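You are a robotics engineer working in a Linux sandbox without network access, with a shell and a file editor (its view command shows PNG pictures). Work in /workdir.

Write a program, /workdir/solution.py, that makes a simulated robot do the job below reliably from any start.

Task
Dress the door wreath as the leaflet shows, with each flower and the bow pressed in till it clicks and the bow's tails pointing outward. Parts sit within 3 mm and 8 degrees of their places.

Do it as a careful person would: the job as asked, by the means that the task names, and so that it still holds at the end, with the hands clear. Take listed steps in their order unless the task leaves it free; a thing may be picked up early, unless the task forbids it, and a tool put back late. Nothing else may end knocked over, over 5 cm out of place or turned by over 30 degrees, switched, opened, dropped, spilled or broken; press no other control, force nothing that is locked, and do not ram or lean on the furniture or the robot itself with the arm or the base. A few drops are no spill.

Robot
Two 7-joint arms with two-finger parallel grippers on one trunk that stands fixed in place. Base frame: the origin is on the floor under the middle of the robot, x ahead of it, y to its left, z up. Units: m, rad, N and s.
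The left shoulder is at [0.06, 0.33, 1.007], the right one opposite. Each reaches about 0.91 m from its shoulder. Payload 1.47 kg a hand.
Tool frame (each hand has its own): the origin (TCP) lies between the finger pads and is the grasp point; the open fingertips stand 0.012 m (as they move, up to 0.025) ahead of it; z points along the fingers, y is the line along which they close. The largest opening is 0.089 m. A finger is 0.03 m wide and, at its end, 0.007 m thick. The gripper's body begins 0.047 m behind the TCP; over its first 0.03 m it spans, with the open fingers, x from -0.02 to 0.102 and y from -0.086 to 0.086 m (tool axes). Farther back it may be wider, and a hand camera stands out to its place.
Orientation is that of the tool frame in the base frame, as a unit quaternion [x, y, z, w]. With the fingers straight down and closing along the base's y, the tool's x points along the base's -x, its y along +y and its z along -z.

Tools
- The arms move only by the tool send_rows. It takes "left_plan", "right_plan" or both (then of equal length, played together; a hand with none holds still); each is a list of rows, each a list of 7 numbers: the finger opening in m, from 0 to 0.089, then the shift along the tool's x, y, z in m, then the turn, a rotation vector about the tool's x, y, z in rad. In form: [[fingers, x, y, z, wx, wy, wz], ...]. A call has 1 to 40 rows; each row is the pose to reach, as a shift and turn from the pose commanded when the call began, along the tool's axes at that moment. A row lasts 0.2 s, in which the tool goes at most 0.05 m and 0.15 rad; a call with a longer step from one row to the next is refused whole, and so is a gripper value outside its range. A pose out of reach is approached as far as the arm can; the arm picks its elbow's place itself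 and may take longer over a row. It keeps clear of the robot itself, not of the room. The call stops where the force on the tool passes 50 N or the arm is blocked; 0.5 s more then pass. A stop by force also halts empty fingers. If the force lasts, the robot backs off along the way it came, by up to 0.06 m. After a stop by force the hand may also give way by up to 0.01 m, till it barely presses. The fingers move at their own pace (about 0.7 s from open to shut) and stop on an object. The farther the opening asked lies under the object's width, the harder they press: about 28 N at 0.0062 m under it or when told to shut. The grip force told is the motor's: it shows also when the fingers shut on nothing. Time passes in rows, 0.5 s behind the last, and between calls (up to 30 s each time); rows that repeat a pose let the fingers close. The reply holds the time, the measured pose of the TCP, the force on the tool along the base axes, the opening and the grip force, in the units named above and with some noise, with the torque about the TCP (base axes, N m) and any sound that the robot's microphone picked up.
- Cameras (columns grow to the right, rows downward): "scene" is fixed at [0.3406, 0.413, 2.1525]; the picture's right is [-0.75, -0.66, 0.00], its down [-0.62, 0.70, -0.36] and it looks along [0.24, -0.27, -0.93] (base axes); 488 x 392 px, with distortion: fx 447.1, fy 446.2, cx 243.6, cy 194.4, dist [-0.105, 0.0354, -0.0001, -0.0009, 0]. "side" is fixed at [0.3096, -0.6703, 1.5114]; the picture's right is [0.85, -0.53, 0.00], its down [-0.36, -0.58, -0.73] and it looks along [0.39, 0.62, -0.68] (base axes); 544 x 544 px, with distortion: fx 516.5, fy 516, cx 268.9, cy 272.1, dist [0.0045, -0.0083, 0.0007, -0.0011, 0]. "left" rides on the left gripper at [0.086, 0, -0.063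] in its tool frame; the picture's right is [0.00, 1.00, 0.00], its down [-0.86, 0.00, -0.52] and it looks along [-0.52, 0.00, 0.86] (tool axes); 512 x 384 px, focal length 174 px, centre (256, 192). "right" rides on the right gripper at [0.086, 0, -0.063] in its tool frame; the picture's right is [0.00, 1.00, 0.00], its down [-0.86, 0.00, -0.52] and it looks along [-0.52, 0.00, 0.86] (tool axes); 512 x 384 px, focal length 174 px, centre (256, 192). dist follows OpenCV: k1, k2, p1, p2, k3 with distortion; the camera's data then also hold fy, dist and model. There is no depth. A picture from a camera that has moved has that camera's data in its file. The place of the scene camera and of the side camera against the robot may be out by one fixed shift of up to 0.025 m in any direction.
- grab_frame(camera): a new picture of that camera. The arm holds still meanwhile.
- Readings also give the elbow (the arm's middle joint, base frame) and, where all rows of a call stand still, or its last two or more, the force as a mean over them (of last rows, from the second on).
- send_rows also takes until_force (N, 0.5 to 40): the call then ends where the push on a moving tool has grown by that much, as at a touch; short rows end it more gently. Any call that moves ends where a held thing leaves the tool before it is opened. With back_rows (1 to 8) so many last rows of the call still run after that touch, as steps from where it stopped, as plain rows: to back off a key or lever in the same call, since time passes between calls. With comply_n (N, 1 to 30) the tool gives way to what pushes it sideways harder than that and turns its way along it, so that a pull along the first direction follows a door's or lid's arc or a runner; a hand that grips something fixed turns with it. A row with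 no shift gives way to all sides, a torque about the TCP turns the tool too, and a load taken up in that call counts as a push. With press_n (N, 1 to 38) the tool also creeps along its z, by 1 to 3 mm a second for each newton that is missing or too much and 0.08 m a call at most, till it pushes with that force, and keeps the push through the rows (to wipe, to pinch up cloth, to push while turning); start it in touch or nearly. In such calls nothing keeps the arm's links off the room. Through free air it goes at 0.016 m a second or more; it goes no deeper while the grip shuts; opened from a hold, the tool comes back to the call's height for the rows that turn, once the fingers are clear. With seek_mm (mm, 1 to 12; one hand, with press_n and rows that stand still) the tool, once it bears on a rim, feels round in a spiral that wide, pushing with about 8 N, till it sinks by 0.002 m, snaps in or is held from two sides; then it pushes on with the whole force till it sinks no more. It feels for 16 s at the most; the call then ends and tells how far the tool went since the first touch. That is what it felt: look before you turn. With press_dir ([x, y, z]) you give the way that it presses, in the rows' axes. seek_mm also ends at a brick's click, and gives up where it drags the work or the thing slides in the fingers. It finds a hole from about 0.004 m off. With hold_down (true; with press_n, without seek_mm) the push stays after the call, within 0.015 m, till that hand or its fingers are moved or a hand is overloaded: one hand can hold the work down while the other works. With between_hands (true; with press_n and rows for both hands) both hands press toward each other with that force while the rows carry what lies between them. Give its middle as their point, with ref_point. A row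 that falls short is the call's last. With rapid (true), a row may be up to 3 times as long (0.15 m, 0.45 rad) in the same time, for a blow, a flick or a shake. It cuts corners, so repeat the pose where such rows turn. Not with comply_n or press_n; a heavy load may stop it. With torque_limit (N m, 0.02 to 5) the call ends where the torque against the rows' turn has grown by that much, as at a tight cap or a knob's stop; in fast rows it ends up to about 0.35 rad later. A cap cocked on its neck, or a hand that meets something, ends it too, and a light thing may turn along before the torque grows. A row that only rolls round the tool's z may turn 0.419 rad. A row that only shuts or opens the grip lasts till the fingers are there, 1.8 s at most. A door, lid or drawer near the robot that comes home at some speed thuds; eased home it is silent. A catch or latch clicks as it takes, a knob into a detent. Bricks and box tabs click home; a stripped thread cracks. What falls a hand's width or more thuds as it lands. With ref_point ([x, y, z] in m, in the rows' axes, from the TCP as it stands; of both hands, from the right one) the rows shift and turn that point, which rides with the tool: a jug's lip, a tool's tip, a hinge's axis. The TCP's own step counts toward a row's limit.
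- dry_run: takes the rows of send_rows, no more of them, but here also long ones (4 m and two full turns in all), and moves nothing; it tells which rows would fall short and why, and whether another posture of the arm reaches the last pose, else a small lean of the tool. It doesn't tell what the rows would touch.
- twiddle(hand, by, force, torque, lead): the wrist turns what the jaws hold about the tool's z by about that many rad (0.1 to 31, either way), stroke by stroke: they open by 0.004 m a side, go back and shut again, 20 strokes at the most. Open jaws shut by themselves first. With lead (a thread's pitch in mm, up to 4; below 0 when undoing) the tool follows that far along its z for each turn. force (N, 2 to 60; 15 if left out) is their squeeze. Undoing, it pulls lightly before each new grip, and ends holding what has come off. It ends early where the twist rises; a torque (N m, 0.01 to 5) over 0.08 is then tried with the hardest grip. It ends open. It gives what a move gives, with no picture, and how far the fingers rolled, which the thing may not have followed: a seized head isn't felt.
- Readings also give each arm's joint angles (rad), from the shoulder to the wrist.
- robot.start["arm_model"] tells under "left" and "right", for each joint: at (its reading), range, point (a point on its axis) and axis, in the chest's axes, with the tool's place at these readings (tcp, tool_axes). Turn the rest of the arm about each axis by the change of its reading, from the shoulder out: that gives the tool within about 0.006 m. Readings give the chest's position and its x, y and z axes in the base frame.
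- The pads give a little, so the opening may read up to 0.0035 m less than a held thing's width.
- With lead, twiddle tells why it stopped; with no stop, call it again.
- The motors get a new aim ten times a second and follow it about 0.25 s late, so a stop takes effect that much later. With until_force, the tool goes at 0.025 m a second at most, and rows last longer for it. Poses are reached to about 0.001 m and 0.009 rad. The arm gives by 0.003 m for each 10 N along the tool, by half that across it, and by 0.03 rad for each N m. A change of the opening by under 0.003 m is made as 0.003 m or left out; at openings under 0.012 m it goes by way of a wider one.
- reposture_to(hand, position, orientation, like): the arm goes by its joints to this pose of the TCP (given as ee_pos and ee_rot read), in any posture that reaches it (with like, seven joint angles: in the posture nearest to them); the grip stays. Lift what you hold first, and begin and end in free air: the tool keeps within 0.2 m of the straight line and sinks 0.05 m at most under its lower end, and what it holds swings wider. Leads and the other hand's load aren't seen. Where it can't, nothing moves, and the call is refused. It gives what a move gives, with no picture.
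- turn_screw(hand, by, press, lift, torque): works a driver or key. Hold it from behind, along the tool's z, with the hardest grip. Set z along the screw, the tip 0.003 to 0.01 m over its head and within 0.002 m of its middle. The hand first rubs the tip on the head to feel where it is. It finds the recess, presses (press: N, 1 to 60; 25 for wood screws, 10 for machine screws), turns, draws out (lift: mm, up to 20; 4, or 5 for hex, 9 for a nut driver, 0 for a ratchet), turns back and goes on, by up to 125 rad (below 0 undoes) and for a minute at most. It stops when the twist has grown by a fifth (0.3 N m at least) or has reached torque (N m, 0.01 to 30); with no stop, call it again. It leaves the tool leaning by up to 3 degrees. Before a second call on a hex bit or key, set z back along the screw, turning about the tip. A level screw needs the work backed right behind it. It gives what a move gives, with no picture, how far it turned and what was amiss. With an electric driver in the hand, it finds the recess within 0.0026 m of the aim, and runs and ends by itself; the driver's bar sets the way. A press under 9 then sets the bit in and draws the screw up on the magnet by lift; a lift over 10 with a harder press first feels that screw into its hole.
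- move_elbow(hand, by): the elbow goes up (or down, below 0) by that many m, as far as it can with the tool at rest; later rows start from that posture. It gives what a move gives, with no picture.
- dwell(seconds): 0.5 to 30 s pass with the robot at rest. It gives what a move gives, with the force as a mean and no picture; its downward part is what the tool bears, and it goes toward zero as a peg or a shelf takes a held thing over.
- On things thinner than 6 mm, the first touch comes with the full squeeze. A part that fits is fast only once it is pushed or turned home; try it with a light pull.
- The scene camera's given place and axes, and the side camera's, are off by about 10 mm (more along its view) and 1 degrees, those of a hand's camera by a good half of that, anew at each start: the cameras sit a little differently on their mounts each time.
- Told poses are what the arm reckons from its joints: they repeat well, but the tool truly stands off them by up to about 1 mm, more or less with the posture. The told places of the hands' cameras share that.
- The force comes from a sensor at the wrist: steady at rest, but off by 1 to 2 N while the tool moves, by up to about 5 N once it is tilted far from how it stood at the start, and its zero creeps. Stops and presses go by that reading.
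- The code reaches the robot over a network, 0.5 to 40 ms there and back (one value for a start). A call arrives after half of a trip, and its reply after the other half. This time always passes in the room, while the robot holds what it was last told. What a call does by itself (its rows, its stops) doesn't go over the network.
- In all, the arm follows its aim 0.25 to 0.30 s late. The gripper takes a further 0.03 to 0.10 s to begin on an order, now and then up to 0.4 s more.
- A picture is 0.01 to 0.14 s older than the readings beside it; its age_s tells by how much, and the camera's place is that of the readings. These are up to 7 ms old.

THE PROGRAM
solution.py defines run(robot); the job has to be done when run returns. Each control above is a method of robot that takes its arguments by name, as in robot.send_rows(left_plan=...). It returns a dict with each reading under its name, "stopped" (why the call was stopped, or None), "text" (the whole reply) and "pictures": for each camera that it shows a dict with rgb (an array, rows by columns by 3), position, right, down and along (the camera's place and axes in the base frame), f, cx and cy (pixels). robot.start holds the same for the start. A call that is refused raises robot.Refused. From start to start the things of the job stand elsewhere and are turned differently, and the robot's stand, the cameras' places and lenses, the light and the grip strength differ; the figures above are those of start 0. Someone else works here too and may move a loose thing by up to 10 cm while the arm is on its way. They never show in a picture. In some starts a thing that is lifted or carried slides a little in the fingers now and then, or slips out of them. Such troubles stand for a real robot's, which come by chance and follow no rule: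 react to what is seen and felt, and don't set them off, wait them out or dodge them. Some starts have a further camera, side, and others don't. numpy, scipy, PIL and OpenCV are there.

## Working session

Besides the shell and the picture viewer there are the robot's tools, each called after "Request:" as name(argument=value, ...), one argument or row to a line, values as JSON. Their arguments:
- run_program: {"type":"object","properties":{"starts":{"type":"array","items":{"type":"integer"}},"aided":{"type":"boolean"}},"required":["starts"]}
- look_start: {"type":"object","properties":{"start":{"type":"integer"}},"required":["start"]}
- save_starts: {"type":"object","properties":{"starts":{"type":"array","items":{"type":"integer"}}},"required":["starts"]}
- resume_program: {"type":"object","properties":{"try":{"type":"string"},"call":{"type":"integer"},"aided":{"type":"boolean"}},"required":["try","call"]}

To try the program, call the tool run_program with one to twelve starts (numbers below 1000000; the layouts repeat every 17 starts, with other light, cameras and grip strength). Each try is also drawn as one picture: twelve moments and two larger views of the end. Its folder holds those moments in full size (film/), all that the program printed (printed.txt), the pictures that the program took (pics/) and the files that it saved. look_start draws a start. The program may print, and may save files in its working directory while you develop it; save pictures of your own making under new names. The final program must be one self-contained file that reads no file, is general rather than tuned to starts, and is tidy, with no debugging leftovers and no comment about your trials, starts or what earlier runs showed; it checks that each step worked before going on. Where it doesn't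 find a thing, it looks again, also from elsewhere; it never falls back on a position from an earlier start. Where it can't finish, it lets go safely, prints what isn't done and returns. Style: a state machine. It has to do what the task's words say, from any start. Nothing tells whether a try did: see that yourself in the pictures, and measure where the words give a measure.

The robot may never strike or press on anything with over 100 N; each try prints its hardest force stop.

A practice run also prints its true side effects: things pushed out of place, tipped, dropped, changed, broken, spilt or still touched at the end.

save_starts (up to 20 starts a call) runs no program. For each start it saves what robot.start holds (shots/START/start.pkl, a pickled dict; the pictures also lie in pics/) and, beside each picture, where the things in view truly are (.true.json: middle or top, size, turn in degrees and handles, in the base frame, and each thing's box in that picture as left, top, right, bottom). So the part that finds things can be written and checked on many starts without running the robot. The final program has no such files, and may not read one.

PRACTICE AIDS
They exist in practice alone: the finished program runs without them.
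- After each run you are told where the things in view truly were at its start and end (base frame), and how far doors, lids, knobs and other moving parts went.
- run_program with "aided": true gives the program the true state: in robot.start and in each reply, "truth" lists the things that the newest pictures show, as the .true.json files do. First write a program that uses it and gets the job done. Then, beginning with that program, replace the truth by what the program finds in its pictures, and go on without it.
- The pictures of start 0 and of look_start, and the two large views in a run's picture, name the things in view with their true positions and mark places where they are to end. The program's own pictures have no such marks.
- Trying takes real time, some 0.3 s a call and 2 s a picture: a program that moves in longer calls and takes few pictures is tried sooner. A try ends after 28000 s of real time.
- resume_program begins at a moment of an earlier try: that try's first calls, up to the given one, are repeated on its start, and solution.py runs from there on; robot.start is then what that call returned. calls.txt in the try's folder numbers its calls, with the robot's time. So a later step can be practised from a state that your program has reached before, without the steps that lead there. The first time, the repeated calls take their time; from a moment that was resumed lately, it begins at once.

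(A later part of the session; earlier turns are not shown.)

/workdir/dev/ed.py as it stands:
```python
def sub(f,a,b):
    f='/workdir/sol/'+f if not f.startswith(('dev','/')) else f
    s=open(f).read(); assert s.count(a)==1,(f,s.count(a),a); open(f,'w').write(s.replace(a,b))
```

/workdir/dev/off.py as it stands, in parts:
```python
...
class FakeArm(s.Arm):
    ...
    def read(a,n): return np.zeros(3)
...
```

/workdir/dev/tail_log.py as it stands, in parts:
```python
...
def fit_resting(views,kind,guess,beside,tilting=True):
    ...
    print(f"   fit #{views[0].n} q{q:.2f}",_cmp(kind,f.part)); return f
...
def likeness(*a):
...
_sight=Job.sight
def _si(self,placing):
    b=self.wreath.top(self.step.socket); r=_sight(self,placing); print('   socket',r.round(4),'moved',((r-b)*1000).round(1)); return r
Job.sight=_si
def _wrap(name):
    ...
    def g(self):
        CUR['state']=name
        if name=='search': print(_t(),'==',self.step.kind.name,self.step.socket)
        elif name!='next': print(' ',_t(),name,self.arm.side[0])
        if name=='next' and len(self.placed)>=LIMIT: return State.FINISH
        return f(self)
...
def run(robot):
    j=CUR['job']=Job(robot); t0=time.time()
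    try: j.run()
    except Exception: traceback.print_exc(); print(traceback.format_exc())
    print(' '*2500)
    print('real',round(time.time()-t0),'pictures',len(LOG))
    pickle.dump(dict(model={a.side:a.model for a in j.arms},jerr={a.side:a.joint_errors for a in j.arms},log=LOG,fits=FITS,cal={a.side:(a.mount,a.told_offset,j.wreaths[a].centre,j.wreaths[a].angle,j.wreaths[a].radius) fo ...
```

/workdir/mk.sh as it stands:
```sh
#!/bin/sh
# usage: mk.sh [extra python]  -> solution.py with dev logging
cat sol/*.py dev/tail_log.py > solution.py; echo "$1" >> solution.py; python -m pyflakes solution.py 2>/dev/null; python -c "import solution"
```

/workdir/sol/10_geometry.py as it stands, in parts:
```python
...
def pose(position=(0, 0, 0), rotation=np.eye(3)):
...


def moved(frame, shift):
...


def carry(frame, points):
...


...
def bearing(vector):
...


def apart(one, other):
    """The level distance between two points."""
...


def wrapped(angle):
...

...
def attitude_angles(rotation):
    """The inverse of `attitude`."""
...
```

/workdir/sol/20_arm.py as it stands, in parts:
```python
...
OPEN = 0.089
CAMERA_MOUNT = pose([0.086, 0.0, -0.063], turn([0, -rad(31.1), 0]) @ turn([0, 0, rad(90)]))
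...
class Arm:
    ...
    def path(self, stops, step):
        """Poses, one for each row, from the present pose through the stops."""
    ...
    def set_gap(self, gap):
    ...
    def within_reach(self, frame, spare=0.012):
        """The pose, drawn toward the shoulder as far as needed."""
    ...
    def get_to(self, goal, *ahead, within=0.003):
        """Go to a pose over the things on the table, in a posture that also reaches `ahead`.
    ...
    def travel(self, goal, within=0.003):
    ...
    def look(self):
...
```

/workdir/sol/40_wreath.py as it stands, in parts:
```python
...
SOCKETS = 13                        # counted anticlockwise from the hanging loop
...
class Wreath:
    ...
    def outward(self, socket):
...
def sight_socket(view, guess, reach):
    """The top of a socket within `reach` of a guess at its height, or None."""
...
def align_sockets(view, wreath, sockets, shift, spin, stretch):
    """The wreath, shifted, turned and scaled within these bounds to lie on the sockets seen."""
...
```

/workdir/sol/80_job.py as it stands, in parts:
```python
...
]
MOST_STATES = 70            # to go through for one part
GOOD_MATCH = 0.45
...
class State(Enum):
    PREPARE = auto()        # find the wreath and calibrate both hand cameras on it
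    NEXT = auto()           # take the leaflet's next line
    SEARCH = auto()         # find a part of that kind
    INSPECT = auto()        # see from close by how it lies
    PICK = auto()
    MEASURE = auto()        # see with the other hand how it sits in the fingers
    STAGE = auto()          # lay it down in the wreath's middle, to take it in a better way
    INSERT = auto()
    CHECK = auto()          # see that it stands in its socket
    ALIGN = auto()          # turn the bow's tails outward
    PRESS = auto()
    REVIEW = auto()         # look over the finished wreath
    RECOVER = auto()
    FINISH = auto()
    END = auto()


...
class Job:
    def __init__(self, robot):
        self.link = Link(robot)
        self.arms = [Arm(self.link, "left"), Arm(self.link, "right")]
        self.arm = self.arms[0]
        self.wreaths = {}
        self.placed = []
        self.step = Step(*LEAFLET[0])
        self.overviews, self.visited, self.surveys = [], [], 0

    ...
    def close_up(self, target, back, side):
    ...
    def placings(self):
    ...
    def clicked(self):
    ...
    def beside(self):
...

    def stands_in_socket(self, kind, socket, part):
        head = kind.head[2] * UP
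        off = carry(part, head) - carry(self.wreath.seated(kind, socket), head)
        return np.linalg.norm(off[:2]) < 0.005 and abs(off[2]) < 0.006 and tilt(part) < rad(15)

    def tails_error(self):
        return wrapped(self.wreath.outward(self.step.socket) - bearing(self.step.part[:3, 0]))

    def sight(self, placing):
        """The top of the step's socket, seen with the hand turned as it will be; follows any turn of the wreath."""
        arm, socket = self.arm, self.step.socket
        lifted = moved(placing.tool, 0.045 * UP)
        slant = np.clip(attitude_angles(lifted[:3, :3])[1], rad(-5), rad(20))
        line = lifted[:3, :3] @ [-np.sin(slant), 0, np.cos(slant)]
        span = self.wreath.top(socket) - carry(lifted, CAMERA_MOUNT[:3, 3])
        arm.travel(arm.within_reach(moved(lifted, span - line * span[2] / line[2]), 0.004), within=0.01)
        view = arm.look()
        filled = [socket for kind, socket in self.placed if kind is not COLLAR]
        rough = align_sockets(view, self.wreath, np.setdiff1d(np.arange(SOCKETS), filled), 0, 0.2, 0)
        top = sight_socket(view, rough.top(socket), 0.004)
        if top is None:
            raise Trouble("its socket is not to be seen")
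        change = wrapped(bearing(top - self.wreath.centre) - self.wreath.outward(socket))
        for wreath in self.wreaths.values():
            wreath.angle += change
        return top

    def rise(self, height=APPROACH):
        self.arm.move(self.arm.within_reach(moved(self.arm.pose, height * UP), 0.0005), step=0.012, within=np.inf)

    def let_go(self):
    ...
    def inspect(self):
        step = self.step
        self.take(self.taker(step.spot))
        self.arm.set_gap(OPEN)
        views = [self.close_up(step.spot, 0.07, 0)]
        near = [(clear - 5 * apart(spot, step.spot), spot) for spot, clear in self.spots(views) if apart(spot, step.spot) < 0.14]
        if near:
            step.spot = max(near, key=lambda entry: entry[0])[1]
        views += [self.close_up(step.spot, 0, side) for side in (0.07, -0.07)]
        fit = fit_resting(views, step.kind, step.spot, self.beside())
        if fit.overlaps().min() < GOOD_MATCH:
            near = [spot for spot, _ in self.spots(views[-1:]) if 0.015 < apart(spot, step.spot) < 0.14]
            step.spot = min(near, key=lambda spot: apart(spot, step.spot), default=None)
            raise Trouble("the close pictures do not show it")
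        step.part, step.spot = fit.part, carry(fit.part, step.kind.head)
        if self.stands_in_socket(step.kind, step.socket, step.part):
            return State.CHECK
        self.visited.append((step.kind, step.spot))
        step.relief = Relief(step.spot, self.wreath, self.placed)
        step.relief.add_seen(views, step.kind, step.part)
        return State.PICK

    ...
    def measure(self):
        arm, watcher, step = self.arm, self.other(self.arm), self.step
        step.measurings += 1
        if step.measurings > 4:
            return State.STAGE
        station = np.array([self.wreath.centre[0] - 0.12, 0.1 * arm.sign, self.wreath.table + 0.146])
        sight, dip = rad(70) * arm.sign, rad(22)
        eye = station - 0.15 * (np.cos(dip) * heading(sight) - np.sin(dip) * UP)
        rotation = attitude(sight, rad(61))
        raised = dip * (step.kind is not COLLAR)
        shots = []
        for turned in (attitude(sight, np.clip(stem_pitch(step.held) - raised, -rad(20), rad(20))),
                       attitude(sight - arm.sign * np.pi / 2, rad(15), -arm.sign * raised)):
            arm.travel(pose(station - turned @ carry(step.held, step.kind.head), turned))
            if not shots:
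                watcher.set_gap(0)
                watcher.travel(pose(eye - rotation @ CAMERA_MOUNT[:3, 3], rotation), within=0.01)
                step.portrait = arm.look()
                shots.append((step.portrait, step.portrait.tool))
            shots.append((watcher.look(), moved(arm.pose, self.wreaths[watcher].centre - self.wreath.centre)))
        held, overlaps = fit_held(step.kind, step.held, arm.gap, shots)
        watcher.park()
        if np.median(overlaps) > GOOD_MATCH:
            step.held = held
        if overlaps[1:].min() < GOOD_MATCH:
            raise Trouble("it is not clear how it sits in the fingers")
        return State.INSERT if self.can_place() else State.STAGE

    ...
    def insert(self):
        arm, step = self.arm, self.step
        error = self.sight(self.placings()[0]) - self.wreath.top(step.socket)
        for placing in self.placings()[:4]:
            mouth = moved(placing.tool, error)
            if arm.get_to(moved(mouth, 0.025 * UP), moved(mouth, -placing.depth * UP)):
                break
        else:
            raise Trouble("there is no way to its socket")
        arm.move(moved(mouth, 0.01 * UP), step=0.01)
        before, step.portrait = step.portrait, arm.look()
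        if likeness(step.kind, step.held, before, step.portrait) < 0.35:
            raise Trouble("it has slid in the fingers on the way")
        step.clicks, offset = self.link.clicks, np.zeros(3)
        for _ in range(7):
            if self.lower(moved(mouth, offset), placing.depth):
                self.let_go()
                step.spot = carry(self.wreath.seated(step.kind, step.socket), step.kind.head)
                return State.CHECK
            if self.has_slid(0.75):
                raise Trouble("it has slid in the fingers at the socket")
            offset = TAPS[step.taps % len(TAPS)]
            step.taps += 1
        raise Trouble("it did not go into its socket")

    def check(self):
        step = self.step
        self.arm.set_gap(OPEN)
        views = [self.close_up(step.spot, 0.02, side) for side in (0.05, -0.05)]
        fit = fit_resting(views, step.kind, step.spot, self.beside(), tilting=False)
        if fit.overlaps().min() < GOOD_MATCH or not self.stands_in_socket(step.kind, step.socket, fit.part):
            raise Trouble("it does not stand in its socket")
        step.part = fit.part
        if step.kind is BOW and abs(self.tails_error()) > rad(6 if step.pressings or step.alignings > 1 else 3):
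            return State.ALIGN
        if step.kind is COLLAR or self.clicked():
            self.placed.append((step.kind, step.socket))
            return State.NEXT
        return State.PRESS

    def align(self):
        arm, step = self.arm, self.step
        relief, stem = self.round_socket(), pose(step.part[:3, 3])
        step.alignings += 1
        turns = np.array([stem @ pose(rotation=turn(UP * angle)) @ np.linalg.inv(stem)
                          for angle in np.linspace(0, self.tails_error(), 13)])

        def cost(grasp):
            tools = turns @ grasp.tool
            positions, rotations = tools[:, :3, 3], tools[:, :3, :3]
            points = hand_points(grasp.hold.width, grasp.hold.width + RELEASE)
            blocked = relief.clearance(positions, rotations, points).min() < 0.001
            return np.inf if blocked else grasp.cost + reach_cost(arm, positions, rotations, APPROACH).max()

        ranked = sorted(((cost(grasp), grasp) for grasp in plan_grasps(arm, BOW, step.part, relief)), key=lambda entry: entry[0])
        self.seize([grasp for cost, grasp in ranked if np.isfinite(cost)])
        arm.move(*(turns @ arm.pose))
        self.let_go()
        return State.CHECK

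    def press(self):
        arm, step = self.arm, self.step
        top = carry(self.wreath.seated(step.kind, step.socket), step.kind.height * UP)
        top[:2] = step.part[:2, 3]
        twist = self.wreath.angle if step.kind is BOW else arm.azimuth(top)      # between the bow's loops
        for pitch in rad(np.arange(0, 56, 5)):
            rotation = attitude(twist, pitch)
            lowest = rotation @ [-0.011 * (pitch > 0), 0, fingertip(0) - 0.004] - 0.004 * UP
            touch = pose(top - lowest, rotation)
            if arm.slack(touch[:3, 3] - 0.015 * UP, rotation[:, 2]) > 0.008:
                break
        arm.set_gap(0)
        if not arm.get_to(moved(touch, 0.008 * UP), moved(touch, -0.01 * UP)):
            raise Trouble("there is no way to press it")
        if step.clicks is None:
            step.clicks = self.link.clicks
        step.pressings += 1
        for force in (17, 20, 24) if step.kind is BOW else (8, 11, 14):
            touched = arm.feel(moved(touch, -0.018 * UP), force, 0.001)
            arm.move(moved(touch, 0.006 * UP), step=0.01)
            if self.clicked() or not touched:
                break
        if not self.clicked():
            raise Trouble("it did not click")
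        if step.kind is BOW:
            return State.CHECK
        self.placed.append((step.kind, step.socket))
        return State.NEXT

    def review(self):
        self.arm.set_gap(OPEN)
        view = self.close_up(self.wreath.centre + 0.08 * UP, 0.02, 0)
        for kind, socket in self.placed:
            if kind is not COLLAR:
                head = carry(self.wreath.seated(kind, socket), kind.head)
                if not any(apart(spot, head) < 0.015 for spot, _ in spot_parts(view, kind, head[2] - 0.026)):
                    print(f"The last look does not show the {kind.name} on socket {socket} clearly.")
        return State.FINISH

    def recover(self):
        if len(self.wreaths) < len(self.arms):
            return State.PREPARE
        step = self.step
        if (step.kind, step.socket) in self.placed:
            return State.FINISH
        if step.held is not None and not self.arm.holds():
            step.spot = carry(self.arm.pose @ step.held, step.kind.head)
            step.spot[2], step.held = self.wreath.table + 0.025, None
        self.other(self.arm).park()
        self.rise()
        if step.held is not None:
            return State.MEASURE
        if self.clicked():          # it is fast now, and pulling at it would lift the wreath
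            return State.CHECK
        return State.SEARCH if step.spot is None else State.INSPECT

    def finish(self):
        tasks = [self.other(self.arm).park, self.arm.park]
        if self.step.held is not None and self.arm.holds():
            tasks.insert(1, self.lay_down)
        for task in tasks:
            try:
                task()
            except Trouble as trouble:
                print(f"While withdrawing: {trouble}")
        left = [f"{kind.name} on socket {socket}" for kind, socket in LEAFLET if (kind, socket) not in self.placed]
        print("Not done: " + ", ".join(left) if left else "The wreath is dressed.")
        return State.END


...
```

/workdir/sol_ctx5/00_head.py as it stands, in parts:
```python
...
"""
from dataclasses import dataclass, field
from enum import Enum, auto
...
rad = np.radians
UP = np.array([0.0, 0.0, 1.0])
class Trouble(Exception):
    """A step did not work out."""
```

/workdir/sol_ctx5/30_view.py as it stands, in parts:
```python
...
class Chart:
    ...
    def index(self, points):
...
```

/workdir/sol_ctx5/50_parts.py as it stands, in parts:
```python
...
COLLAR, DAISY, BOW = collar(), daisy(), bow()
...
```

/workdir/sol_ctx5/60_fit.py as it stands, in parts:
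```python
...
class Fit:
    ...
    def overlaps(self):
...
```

View /workdir/v/a.png

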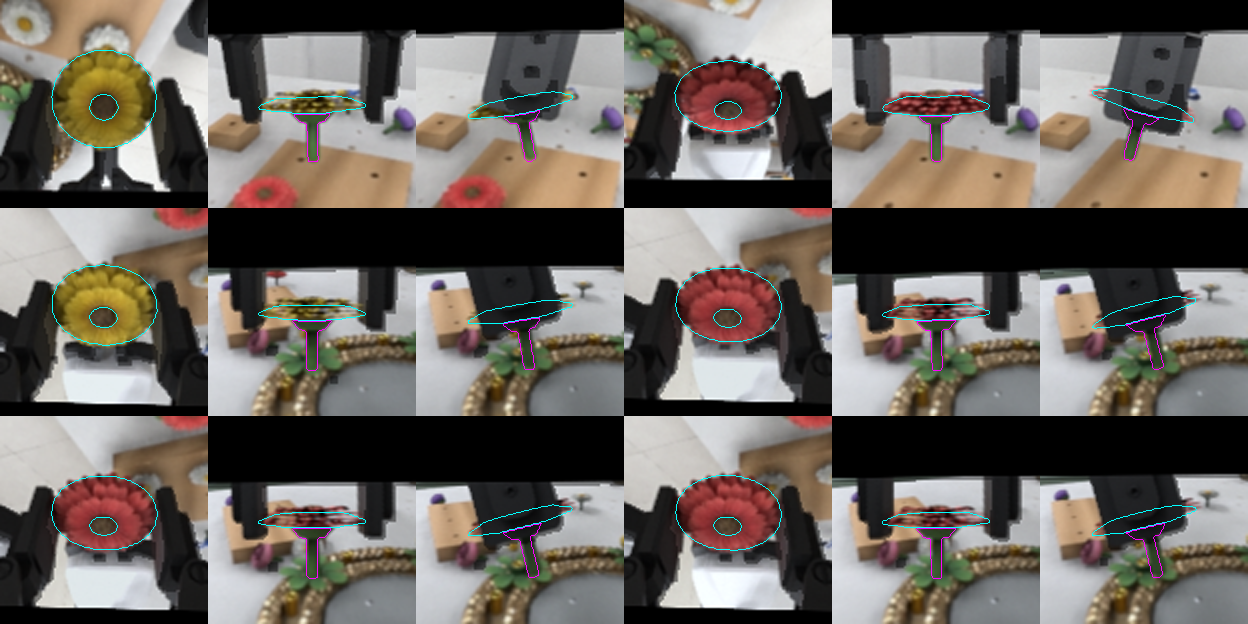

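```bash
cd /workdir && grep -n -B14 -A8 "held thing left" runs/022_start37/printed.txt | cut -c1-230 | head -34; grep -n "socket \[" runs/022_start36/printed.txt runs/022_start38/printed.txt | cut -c1-120; grep -h "grip " runs/022_*/printed.txt | awk '{print $3,$5,$7,$9}' | sort | awk '{a[$1]=a[$1]" "$4} END{for(k in a) print k,a[k]}'
```

```text
98-   fit #84 q0.95 at [ 0.612 -0.049  0.771] tilt 0 | err [-0.  -0.5 -0.2] true tilt 0
99-  [490] press r
100-    [497] heard: snap
101-   feel 8 True [27  0  0] left [ 0.   0.6 19.2] dF [0.3 0.1 0.3] 
102-[498] == yellow gerbera 1
103-  [498] inspect r
104-   fit #86 q0.92 at [0.636 0.422 0.762] tilt 0 | err [ 0.  -0.5  0.2] true tilt 0
105-  [510] pick l
106-   feel 2.0 False [ 9 10  0] left [-0.2 -0.6  0.2] dF [-0.1  0.  -0.1] 
107-   grip True w0.0515 asked 0.0510 gap 0.0508 f 8.4
108-  [524] measure l
109-   held #90 q[0.89, 0.72, 0.63] foot moved [ 0.1  1.4 -0.1] turned [-0.  2. -0.] at [0.561 0.096 0.875] tilt 20 | err [-0.1 -0.4  0.7] true tilt 22
110-  [541] insert l
111-   socket [0.7697 0.1296 0.7706] moved [-0.6  0.9  0. ]
112:   STOP [547] stopped in row 4 (left hand): the held thing left the tool; the commanded pose is now the measured one
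113:yellow gerbera, insert: stopped in row 4 (left hand): the held thing left the tool; the commanded pose is now the measured one
114-  [547] recover l
115-  [548] inspect l
116-   fit #94 q0.89 at [0.769 0.129 0.771] tilt 0 | err [-0.8 -0.5  0.1] true tilt 0
117-  [556] check l
118-   fit #97 q0.88 at [0.769 0.13  0.772] tilt 0 | err [-1.  -0.3  1. ] true tilt 0
119-  [562] press l
120-    [570] heard: snap
121-   feel 8 True [-16  10   0] left [ 1.   0.2 20.1] dF [0.3 0.1 0.7] 
--
212-   socket [ 0.5741 -0.005   0.7667] moved [0.2 0.9 0. ]
213-   like 0.50
214-   feel 3.0 False [ 84 -15  -2] left [ 0.1  0.2 -0.3] dF [-0.1 -0.4 -0.2] 
215-   feel 3.1 False [ 84 -15  -2] left [0.3 0.  0.5] dF [-0.2  0.5  0.1] 
216-  [1014] check r
217-   fit #156 q0.82 at [ 0.575 -0.005  0.773] tilt 0 | err [ 1.5 -0.2  1.1] true tilt 0
218-  [1021] press r
219-    [1028] heard: snap
220-   feel 8 True [32  0  0] left [ 0.5 -0.1 20.1] dF [-0.1  0.   0.6] 
runs/022_start36/printed.txt:13:   socket [0.7703 0.0297 0.7709] moved [ 0.4 -0.1  0. ]
runs/022_start36/printed.txt:28:   socket [0.6117 0.0487 0.7709] moved [-0.5 -0.3  0. ]
runs/022_start36/printed.txt:43:   socket [ 0.769  -0.1295  0.7707] moved [-0.7  0.3  0. ]
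runs/022_start36/printed.txt:58:   socket [ 0.6106 -0.1489  0.7707] moved [-1.   0.2  0. ]
runs/022_start36/printed.txt:73:   socket [ 0.7685 -0.1301  0.7707] moved [-0.4  0.5  0. ]
runs/022_start36/printed.txt:91:   socket [ 0.6112 -0.1491  0.7707] moved [ 0.3 -0.5  0. ]
runs/022_start36/printed.txt:111:   socket [0.7701 0.0302 0.7709] moved [-0.   0.7  0. ]
runs/022_start36/printed.txt:130:   socket [0.6123 0.0494 0.7709] moved [0.5 0.7 0. ]
runs/022_start36/printed.txt:152:   socket [0.7233 0.0635 0.7669] moved [0.1 1.3 0. ]
runs/022_start36/printed.txt:171:   socket [0.5735 0.0068 0.7669] moved [-0.5  0.8  0. ]
runs/022_start36/printed.txt:192:   socket [ 0.7209 -0.1623  0.7667] moved [-0.7  0.5  0. ]
runs/022_start36/printed.txt:212:   socket [ 0.5726 -0.1038  0.7667] moved [-0.3  1.2  0. ]
runs/022_start36/printed.txt:231:   socket [ 0.7961 -0.0798  0.7667] moved [0.4 1.8 0. ]
runs/022_start36/printed.txt:250:   socket [ 0.6635 -0.1682  0.7667] moved [-1.1  1.2  0. ]
runs/022_start36/printed.txt:269:   socket [ 0.7972 -0.0212  0.7669] moved [0.1 1.8 0. ]
runs/022_start36/printed.txt:288:   socket [0.6673 0.0703 0.7669] moved [1.5 1.  0. ]
runs/022_start36/printed.txt:313:   socket [ 0.5597 -0.0466  0.7667] moved [-0.1  1.8  0. ]
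runs/022_start38/printed.txt:12:   socket [0.7705 0.0298 0.7706] moved [0.3 0.1 0. ]
runs/022_start38/printed.txt:27:   socket [0.6123 0.0486 0.7706] moved [-0.1 -0.   0. ]
runs/022_start38/printed.txt:42:   socket [ 0.7693 -0.1296  0.7706] moved [-0.1  0.1  0. ]
runs/022_start38/printed.txt:57:   socket [ 0.6112 -0.1488  0.7706] moved [-0.2  0.1  0. ]
runs/022_start38/printed.txt:78:   socket [ 0.7694 -0.1292  0.7706] moved [0.2 0.7 0. ]
runs/022_start38/printed.txt:96:   socket [ 0.6114 -0.1486  0.7706] moved [-0.3  0.5  0. ]
runs/022_start38/printed.txt:103:   socket [ 0.6116 -0.1485  0.7706] moved [0.3 0.3 0. ]
runs/022_start38/printed.txt:122:   socket [0.7702 0.0306 0.7706] moved [-0.1  1.   0. ]
runs/022_start38/printed.txt:141:   socket [0.6126 0.0498 0.7706] moved [0.9 1.6 0. ]
runs/022_start38/printed.txt:162:   socket [0.7234 0.0633 0.7666] moved [-0.4  1.4  0. ]
runs/022_start38/printed.txt:182:   socket [0.5744 0.0067 0.7666] moved [0.2 1.2 0. ]
runs/022_start38/printed.txt:201:   socket [ 0.7227 -0.1612  0.7666] moved [1.6 1.5 0. ]
runs/022_start38/printed.txt:220:   socket [ 0.5738 -0.104   0.7666] moved [0.1 2.7 0. ]
runs/022_start38/printed.txt:228:   socket [ 0.5738 -0.1038  0.7666] moved [1.2 0.7 0. ]
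runs/022_start38/printed.txt:255:   socket [ 0.7961 -0.079   0.7666] moved [0.4 1.4 0. ]
runs/022_start38/printed.txt:274:   socket [ 0.664  -0.1679  0.7666] moved [-1.   1.4  0. ]
runs/022_start38/printed.txt:293:   socket [ 0.7975 -0.021   0.7666] moved [0.1 1.4 0. ]
runs/022_start38/printed.txt:313:   socket [0.6678 0.071  0.7666] moved [1.9 2.  0. ]
runs/022_start38/printed.txt:332:   socket [ 0.5598 -0.0473  0.7666] moved [0.2 0.8 0. ]
w0.0215  14.7 26.7 16.3 16.4 16.7 17.4 17.9 18.0 18.0 18.6 18.8 17.3 17.7 18.0 17.3 17.6 18.1 18.3 18.5 16.6 17.9 15.9 16.5 16.9 17.0 17.3 17.3 17.4 17.7 17.9 18.5 18.7 17.6
w0.0515  7.9 8.2 8.2 16.9 5.5 7.1 9.7 9.8 9.8 9.7 6.9 7.4 7.5 7.7 7.9 10.1 11.1 11.1 4.8 4.8 5.2 5.6 6.4 6.5 8.9 9.3 11.3 13.0 10.3 13.0 7.4 7.7 8.2 9.6 9.9 7.5 8.4
w0.0352  12.6 10.0 11.8 15.3 12.7 5.2 6.5 5.9 7.4 5.9 8.1 4.7 4.8 5.1 6.1 6.3 6.3 9.4 6.2 4.5 4.7 6.2 8.7 9.0 7.3 7.3 8.1 9.5 10.1 8.1 8.1
w0.015  7.6 9.5 8.1 5.6 6.0
w0.0595  6.6 6.8 7.0 7.2 7.8 8.0 8.0 8.8
w0.0433  8.8 5.5 7.3 10.8 6.8 8.2 8.4 9.1 10.0 10.5 10.6 7.3 7.9 9.8 6.9 7.2 7.9 8.1 8.2 8.5 9.3 13.4 8.6 9.0
```

```bash
cd /workdir && grep -n "grip " runs/022_start35/printed.txt | head -12; grep -n "grip " runs/022_start37/printed.txt | head -7;  grep -n "grip " runs/022_start39/printed.txt | head -3; sed -n 1,3p runs/022_start35/calls.txt | cut -c1-300; awk '$0~/ (52[0-9]|53[0-9])\.[0-9]+ s/' runs/022_start35/calls.txt | head -5 | cut -c1-300; ls runs/022_start35 | head; grep -h "grip " runs/022_*/printed.txt | grep 0.0515 | awk '{print $5,$7,$9}' | sort | tr '\n' ';'
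```

```text
9:   grip True w0.0215 asked 0.0179 gap 0.0203 f 17.3
24:   grip True w0.0215 asked 0.0179 gap 0.0208 f 17.9
45:   grip True w0.0215 asked 0.0179 gap 0.0208 f 18.7
60:   grip True w0.0215 asked 0.0148 gap 0.0208 f 26.7
76:   grip True w0.0515 asked 0.0479 gap 0.0496 f 7.9
94:   grip True w0.0515 asked 0.0479 gap 0.0509 f 11.1
112:   grip True w0.0515 asked 0.0479 gap 0.0504 f 16.9
131:   grip True w0.0515 asked 0.0479 gap 0.0504 f 9.8
156:   grip True w0.0515 asked 0.0479 gap 0.0512 f 13.0
182:   grip True w0.0515 asked 0.0479 gap 0.0509 f 9.3
207:   grip True w0.0515 asked 0.0479 gap 0.0509 f 8.9
231:   grip True w0.0515 asked 0.0479 gap 0.0509 f 11.1
9:   grip True w0.0215 asked 0.0179 gap 0.02 f 16.7
25:   grip True w0.0215 asked 0.0179 gap 0.02 f 17.9
41:   grip True w0.0215 asked 0.0179 gap 0.0203 f 17.7
56:   grip True w0.0215 asked 0.0179 gap 0.0209 f 17.6
71:   grip True w0.0515 asked 0.0479 gap 0.0511 f 13.0
89:   grip True w0.0515 asked 0.0479 gap 0.0504 f 9.8
107:   grip True w0.0515 asked 0.0510 gap 0.0508 f 8.4
9:   grip False w0.0215 asked 0.0148 gap 0.0208 f 14.7
17:   grip True w0.0215 asked 0.0179 gap 0.0208 f 17.7
33:   grip True w0.0215 asked 0.0179 gap 0.0208 f 17.4
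1 0.1 s dry_run
2 1.4 s send_rows
3 6.2 s reposture_to
422 520.3 s send_rows
423 520.3 s grab_frame
424 520.4 s dry_run
425 522.3 s send_rows
426 522.3 s grab_frame
calls.txt
film
film.png
log.pkl
pics
printed.txt
solution.py
0.0479 0.0496 7.9;0.0479 0.0503 8.2;0.0479 0.0503 8.2;0.0479 0.0504 16.9;0.0479 0.0504 5.5;0.0479 0.0504 7.1;0.0479 0.0504 9.7;0.0479 0.0504 9.8;0.0479 0.0504 9.8;0.0479 0.0507 9.7;0.0479 0.0508 6.9;0.0479 0.0508 7.4;0.0479 0.0508 7.5;0.0479 0.0508 7.7;0.0479 0.0508 7.9;0.0479 0.0509 10.1;0.0479 0.0509 11.1;0.0479 0.0509 11.1;0.0479 0.0509 4.8;0.0479 0.0509 4.8;0.0479 0.0509 5.2;0.0479 0.0509 5.6;0.0479 0.0509 6.4;0.0479 0.0509 6.5;0.0479 0.0509 8.9;0.0479 0.0509 9.3;0.0479 0.0511 11.3;0.0479 0.0511 13.0;0.0479 0.0512 10.3;0.0479 0.0512 13.0;0.0479 0.0512 7.4;0.0479 0.0512 7.7;0.0479 0.0512 8.2;0.0479 0.0512 9.6;0.0479 0.0512 9.9;0.0479 0.0515 7.5;0.0510 0.0508 8.4;
```

```bash
cd /workdir && python - <<'E'
import sys; sys.path.insert(0,'dev')
from ed import sub
s=open('sol/80_job.py').read()
def between(a,b): i=s.index(a); return s[i:s.index(b,i)]

sub('80_job.py',between("    def stands_in_socket(","    def tails_error"),'''    def stands_in_socket(self, views):
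        """Whether these pictures show the step's part upright in its socket; if so, note its pose."""
        step = self.step
        seated = carry(self.wreath.seated(step.kind, step.socket), step.kind.head)
        fit = fit_resting(views, step.kind, seated, self.beside(), tilting=False)
        head = carry(fit.part, step.kind.head)
        proud = head[2] - seated[2]
        if fit.overlaps().min() < GOOD_MATCH or not -0.005 < proud < 0.55 * step.kind.seat:
            return False
        if apart(fit.part[:3, 3], self.wreath.top(step.socket)) > 0.005:
            return False
        step.part, step.spot = fit.part, head
        return True

    def once_in_socket(self):
        """What is next for a part that stands in its socket."""
        step = self.step
        if step.kind is BOW and step.alignings < 4:
            if abs(self.tails_error()) > rad(6 if step.pressings or step.alignings > 1 else 3):
                return State.ALIGN
        if step.kind is COLLAR or self.clicked() or step.pressings > 2:
            return State.TICK
        return State.PRESS

''')
sub('80_job.py',between("    def sight(","    def rise("),'''    def sight(self, placing):
        """Find the step's socket with the hand turned as it will be, and follow any move of the wreath."""
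        arm, socket = self.arm, self.step.socket
        lifted = moved(placing.tool, 0.045 * UP)
        empty = np.setdiff1d(np.arange(SOCKETS), [filled for kind, filled in self.placed if kind is not COLLAR])
        for aside, play in ((0, 0), (rad(12), 0.003), (rad(-12), 0.006)):
            slant = np.clip(attitude_angles(lifted[:3, :3])[1], rad(-5), rad(20)) + aside
            line = lifted[:3, :3] @ [-np.sin(slant), 0, np.cos(slant)]
            span = self.wreath.top(socket) - carry(lifted, CAMERA_MOUNT[:3, 3])
            arm.travel(arm.within_reach(moved(lifted, span - line * span[2] / line[2]), 0.004), within=0.01)
            view = arm.look()
            top = sight_socket(view, align_sockets(view, self.wreath, empty, play, 0.2, 0).top(socket), 0.004)
            if top is not None:
                break
        else:
            raise Trouble("its socket is not to be seen")
        spin = wrapped(bearing(top - self.wreath.centre) - self.wreath.outward(socket))
        shift = top - replace(self.wreath, angle=self.wreath.angle + spin).top(socket)
        for wreath in self.wreaths.values():
            wreath.centre, wreath.angle = wreath.centre + shift, wreath.angle + spin

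''')
sub('00_head.py',"import dataclass, field","import dataclass, replace")
sub('80_job.py','''        fit = fit_resting(views, step.kind, step.spot, self.beside())
        if fit.overlaps().min() < GOOD_MATCH:
            near''','''        if apart(step.spot, self.wreath.top(step.socket)) < 0.02 and self.stands_in_socket(views):
            return self.once_in_socket()
        fit = fit_resting(views, step.kind, step.spot, self.beside())
        if fit.overlaps().min() < GOOD_MATCH:
            near''')
sub('80_job.py','''        if self.stands_in_socket(step.kind, step.socket, step.part):
            return State.CHECK
        self.visited''','''        self.visited''')
sub('80_job.py','''        step.measurings += 1
        if step.measurings > 4:
            return State.STAGE
        station = np.array([self.wreath.centre[0] - 0.12, 0.1 * arm.sign, self.wreath.table + 0.146])
        sight, dip = rad(70) * arm.sign, rad(22)
''','''        if step.measurings == len(SIGHTS):
            return State.STAGE
        x, y, _ = self.wreath.centre        # the other hand looks past the wreath's green collars
        station = np.array([x - 0.12, arm.sign * max(0.1, arm.sign * y + 0.06), self.wreath.table + 0.146])
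        sight, dip, least_match = SIGHTS[step.measurings] * arm.sign, rad(22), GOOD_MATCH - 0.06 * step.measurings
        step.measurings += 1
''')
sub('80_job.py','''        if np.median(overlaps) > GOOD_MATCH:
            step.held = held
        if overlaps[1:].min() < GOOD_MATCH:''','''        if np.median(overlaps) > least_match:
            step.held = held
        if overlaps[1:].min() < least_match:''')
sub('80_job.py','''MOST_STATES = 70''','''SIGHTS = rad([70, 82, 60, 70])      # the bearings along which a held part is looked at, try by try
MOST_STATES = 70''')
sub('80_job.py','''        error = self.sight(self.placings()[0]) - self.wreath.top(step.socket)
        for placing in self.placings()[:4]:
            mouth = moved(placing.tool, error)
''','''        for placing in self.placings()[:1]:
            self.sight(placing)
        for placing in self.placings()[:4]:
            mouth = placing.tool
''')
sub('80_job.py',"        if likeness(step.kind, step.held, before, step.portrait) < 0.35:","        if likeness(step.kind, step.held, before, step.portrait) < 0.35 and step.measurings == 1:")
sub('80_job.py',between("    def check(","    def align("),'''    def check(self):
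        self.arm.set_gap(OPEN)
        if self.stands_in_socket([self.close_up(self.step.spot, 0.02, side) for side in (0.05, -0.05)]):
            return self.once_in_socket()
        if self.clicked() and self.step.pressings:
            return State.TICK
        raise Trouble("it does not stand in its socket")

''')
sub('80_job.py','''        top = carry(self.wreath.seated(step.kind, step.socket), step.kind.height * UP)
        top[:2] = step.part[:2, 3]
''','''        top = carry(self.wreath.seated(step.kind, step.socket), step.kind.height * UP)
        top[:2] = step.part[:2, 3]
        hover = UP * max(0.008, step.part[2, 3] + step.kind.height + 0.006 - top[2])
''')
sub('80_job.py',"arm.get_to(moved(touch, 0.008 * UP), moved(touch, -0.01 * UP))","arm.get_to(moved(touch, hover), moved(touch, -0.01 * UP))")
sub('80_job.py','''        if step.kind is BOW:
            return State.CHECK
        self.placed.append((step.kind, step.socket))
        return State.NEXT

''','''        return State.CHECK if step.kind is BOW else State.TICK

    def tick(self):
        step = self.step
        self.placed.append((step.kind, step.socket))
        if step.kind is not COLLAR and not self.clicked():
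            self.shortfalls.append(f"the {step.kind.name} on socket {step.socket} has not clicked")
        if step.kind is BOW and abs(self.tails_error()) > rad(8):
            self.shortfalls.append("the bow's tails do not point outward")
        return State.NEXT

''')
sub('80_job.py',"    PRESS = auto()\n","    PRESS = auto()\n    TICK = auto()           # tick the line off\n")
sub('80_job.py',"        self.placed = []\n","        self.placed, self.shortfalls = [], []\n")
sub('80_job.py',"self.overviews, self.visited, self.surveys = [], [], 0","self.overviews, self.visited = [], []")
sub('80_job.py','''                    print(f"The last look does not show the {kind.name} on socket {socket} clearly.")''','''                    self.shortfalls.append(f"the {kind.name} on socket {socket} does not show in the last look")''')
sub('80_job.py','''        left = [f"{kind.name} on socket {socket}" for kind, socket in LEAFLET if (kind, socket) not in self.placed]
        print("Not done: " + ", ".join(left) if left else "The wreath is dressed.")''','''        self.shortfalls += [f"socket {socket} lacks its {kind.name}"
                            for kind, socket in LEAFLET if (kind, socket) not in self.placed]
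        print("Not done: " + "; ".join(self.shortfalls) if self.shortfalls else "The wreath is dressed.")''')
sub('80_job.py','''        if self.clicked():          # it is fast now, and pulling at it would lift the wreath
            return State.CHECK
''','''        if self.clicked():          # it is fast now, and pulling at it would lift the wreath
            return State.CHECK if step.kind is BOW else State.TICK
''')
sub('dev/tail_log.py',"b=self.wreath.top(self.step.socket); r=_sight(self,placing); print(","b=self.wreath.top(self.step.socket); _sight(self,placing); r=self.wreath.top(self.step.socket); print(")
sub('dev/tail_log.py',"'moved',((r-b)*1000).round(1)); return r","'moved',((r-b)*1000).round(1),self.wreath.centre.round(4),round(self.wreath.angle,3))")
sub('dev/tail_log.py',"elif name!='next':","elif name not in ('next','tick'):")
E
sed -n '/def inspect/,/def pick/p' sol/80_job.py
```

```text
    def inspect(self):
        step = self.step
        self.take(self.taker(step.spot))
        self.arm.set_gap(OPEN)
        views = [self.close_up(step.spot, 0.07, 0)]
        near = [(clear - 5 * apart(spot, step.spot), spot) for spot, clear in self.spots(views) if apart(spot, step.spot) < 0.14]
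        if near:
            step.spot = max(near, key=lambda entry: entry[0])[1]
        views += [self.close_up(step.spot, 0, side) for side in (0.07, -0.07)]
        if apart(step.spot, self.wreath.top(step.socket)) < 0.02 and self.stands_in_socket(views):
            return self.once_in_socket()
        fit = fit_resting(views, step.kind, step.spot, self.beside())
        if fit.overlaps().min() < GOOD_MATCH:
            near = [spot for spot, _ in self.spots(views[-1:]) if 0.015 < apart(spot, step.spot) < 0.14]
            step.spot = min(near, key=lambda spot: apart(spot, step.spot), default=None)
            raise Trouble("the close pictures do not show it")
        step.part, step.spot = fit.part, carry(fit.part, step.kind.head)
        self.visited.append((step.kind, step.spot))
        step.relief = Relief(step.spot, self.wreath, self.placed)
        step.relief.add_seen(views, step.kind, step.part)
        return State.PICK

    def pick(self):
```

```bash
cd /workdir && python - <<'E'
import sys; sys.path.insert(0,'dev')
from ed import sub
sub('80_job.py',"        if self.clicked() and self.step.pressings:\n","        if self.clicked():\n")
sub('dev/tail_log.py',"    print(' '*2500)\n","    print('.'+' '*2000)\n")
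E
./mk.sh "VERBOSE=False"
```

```text
(no output)
```

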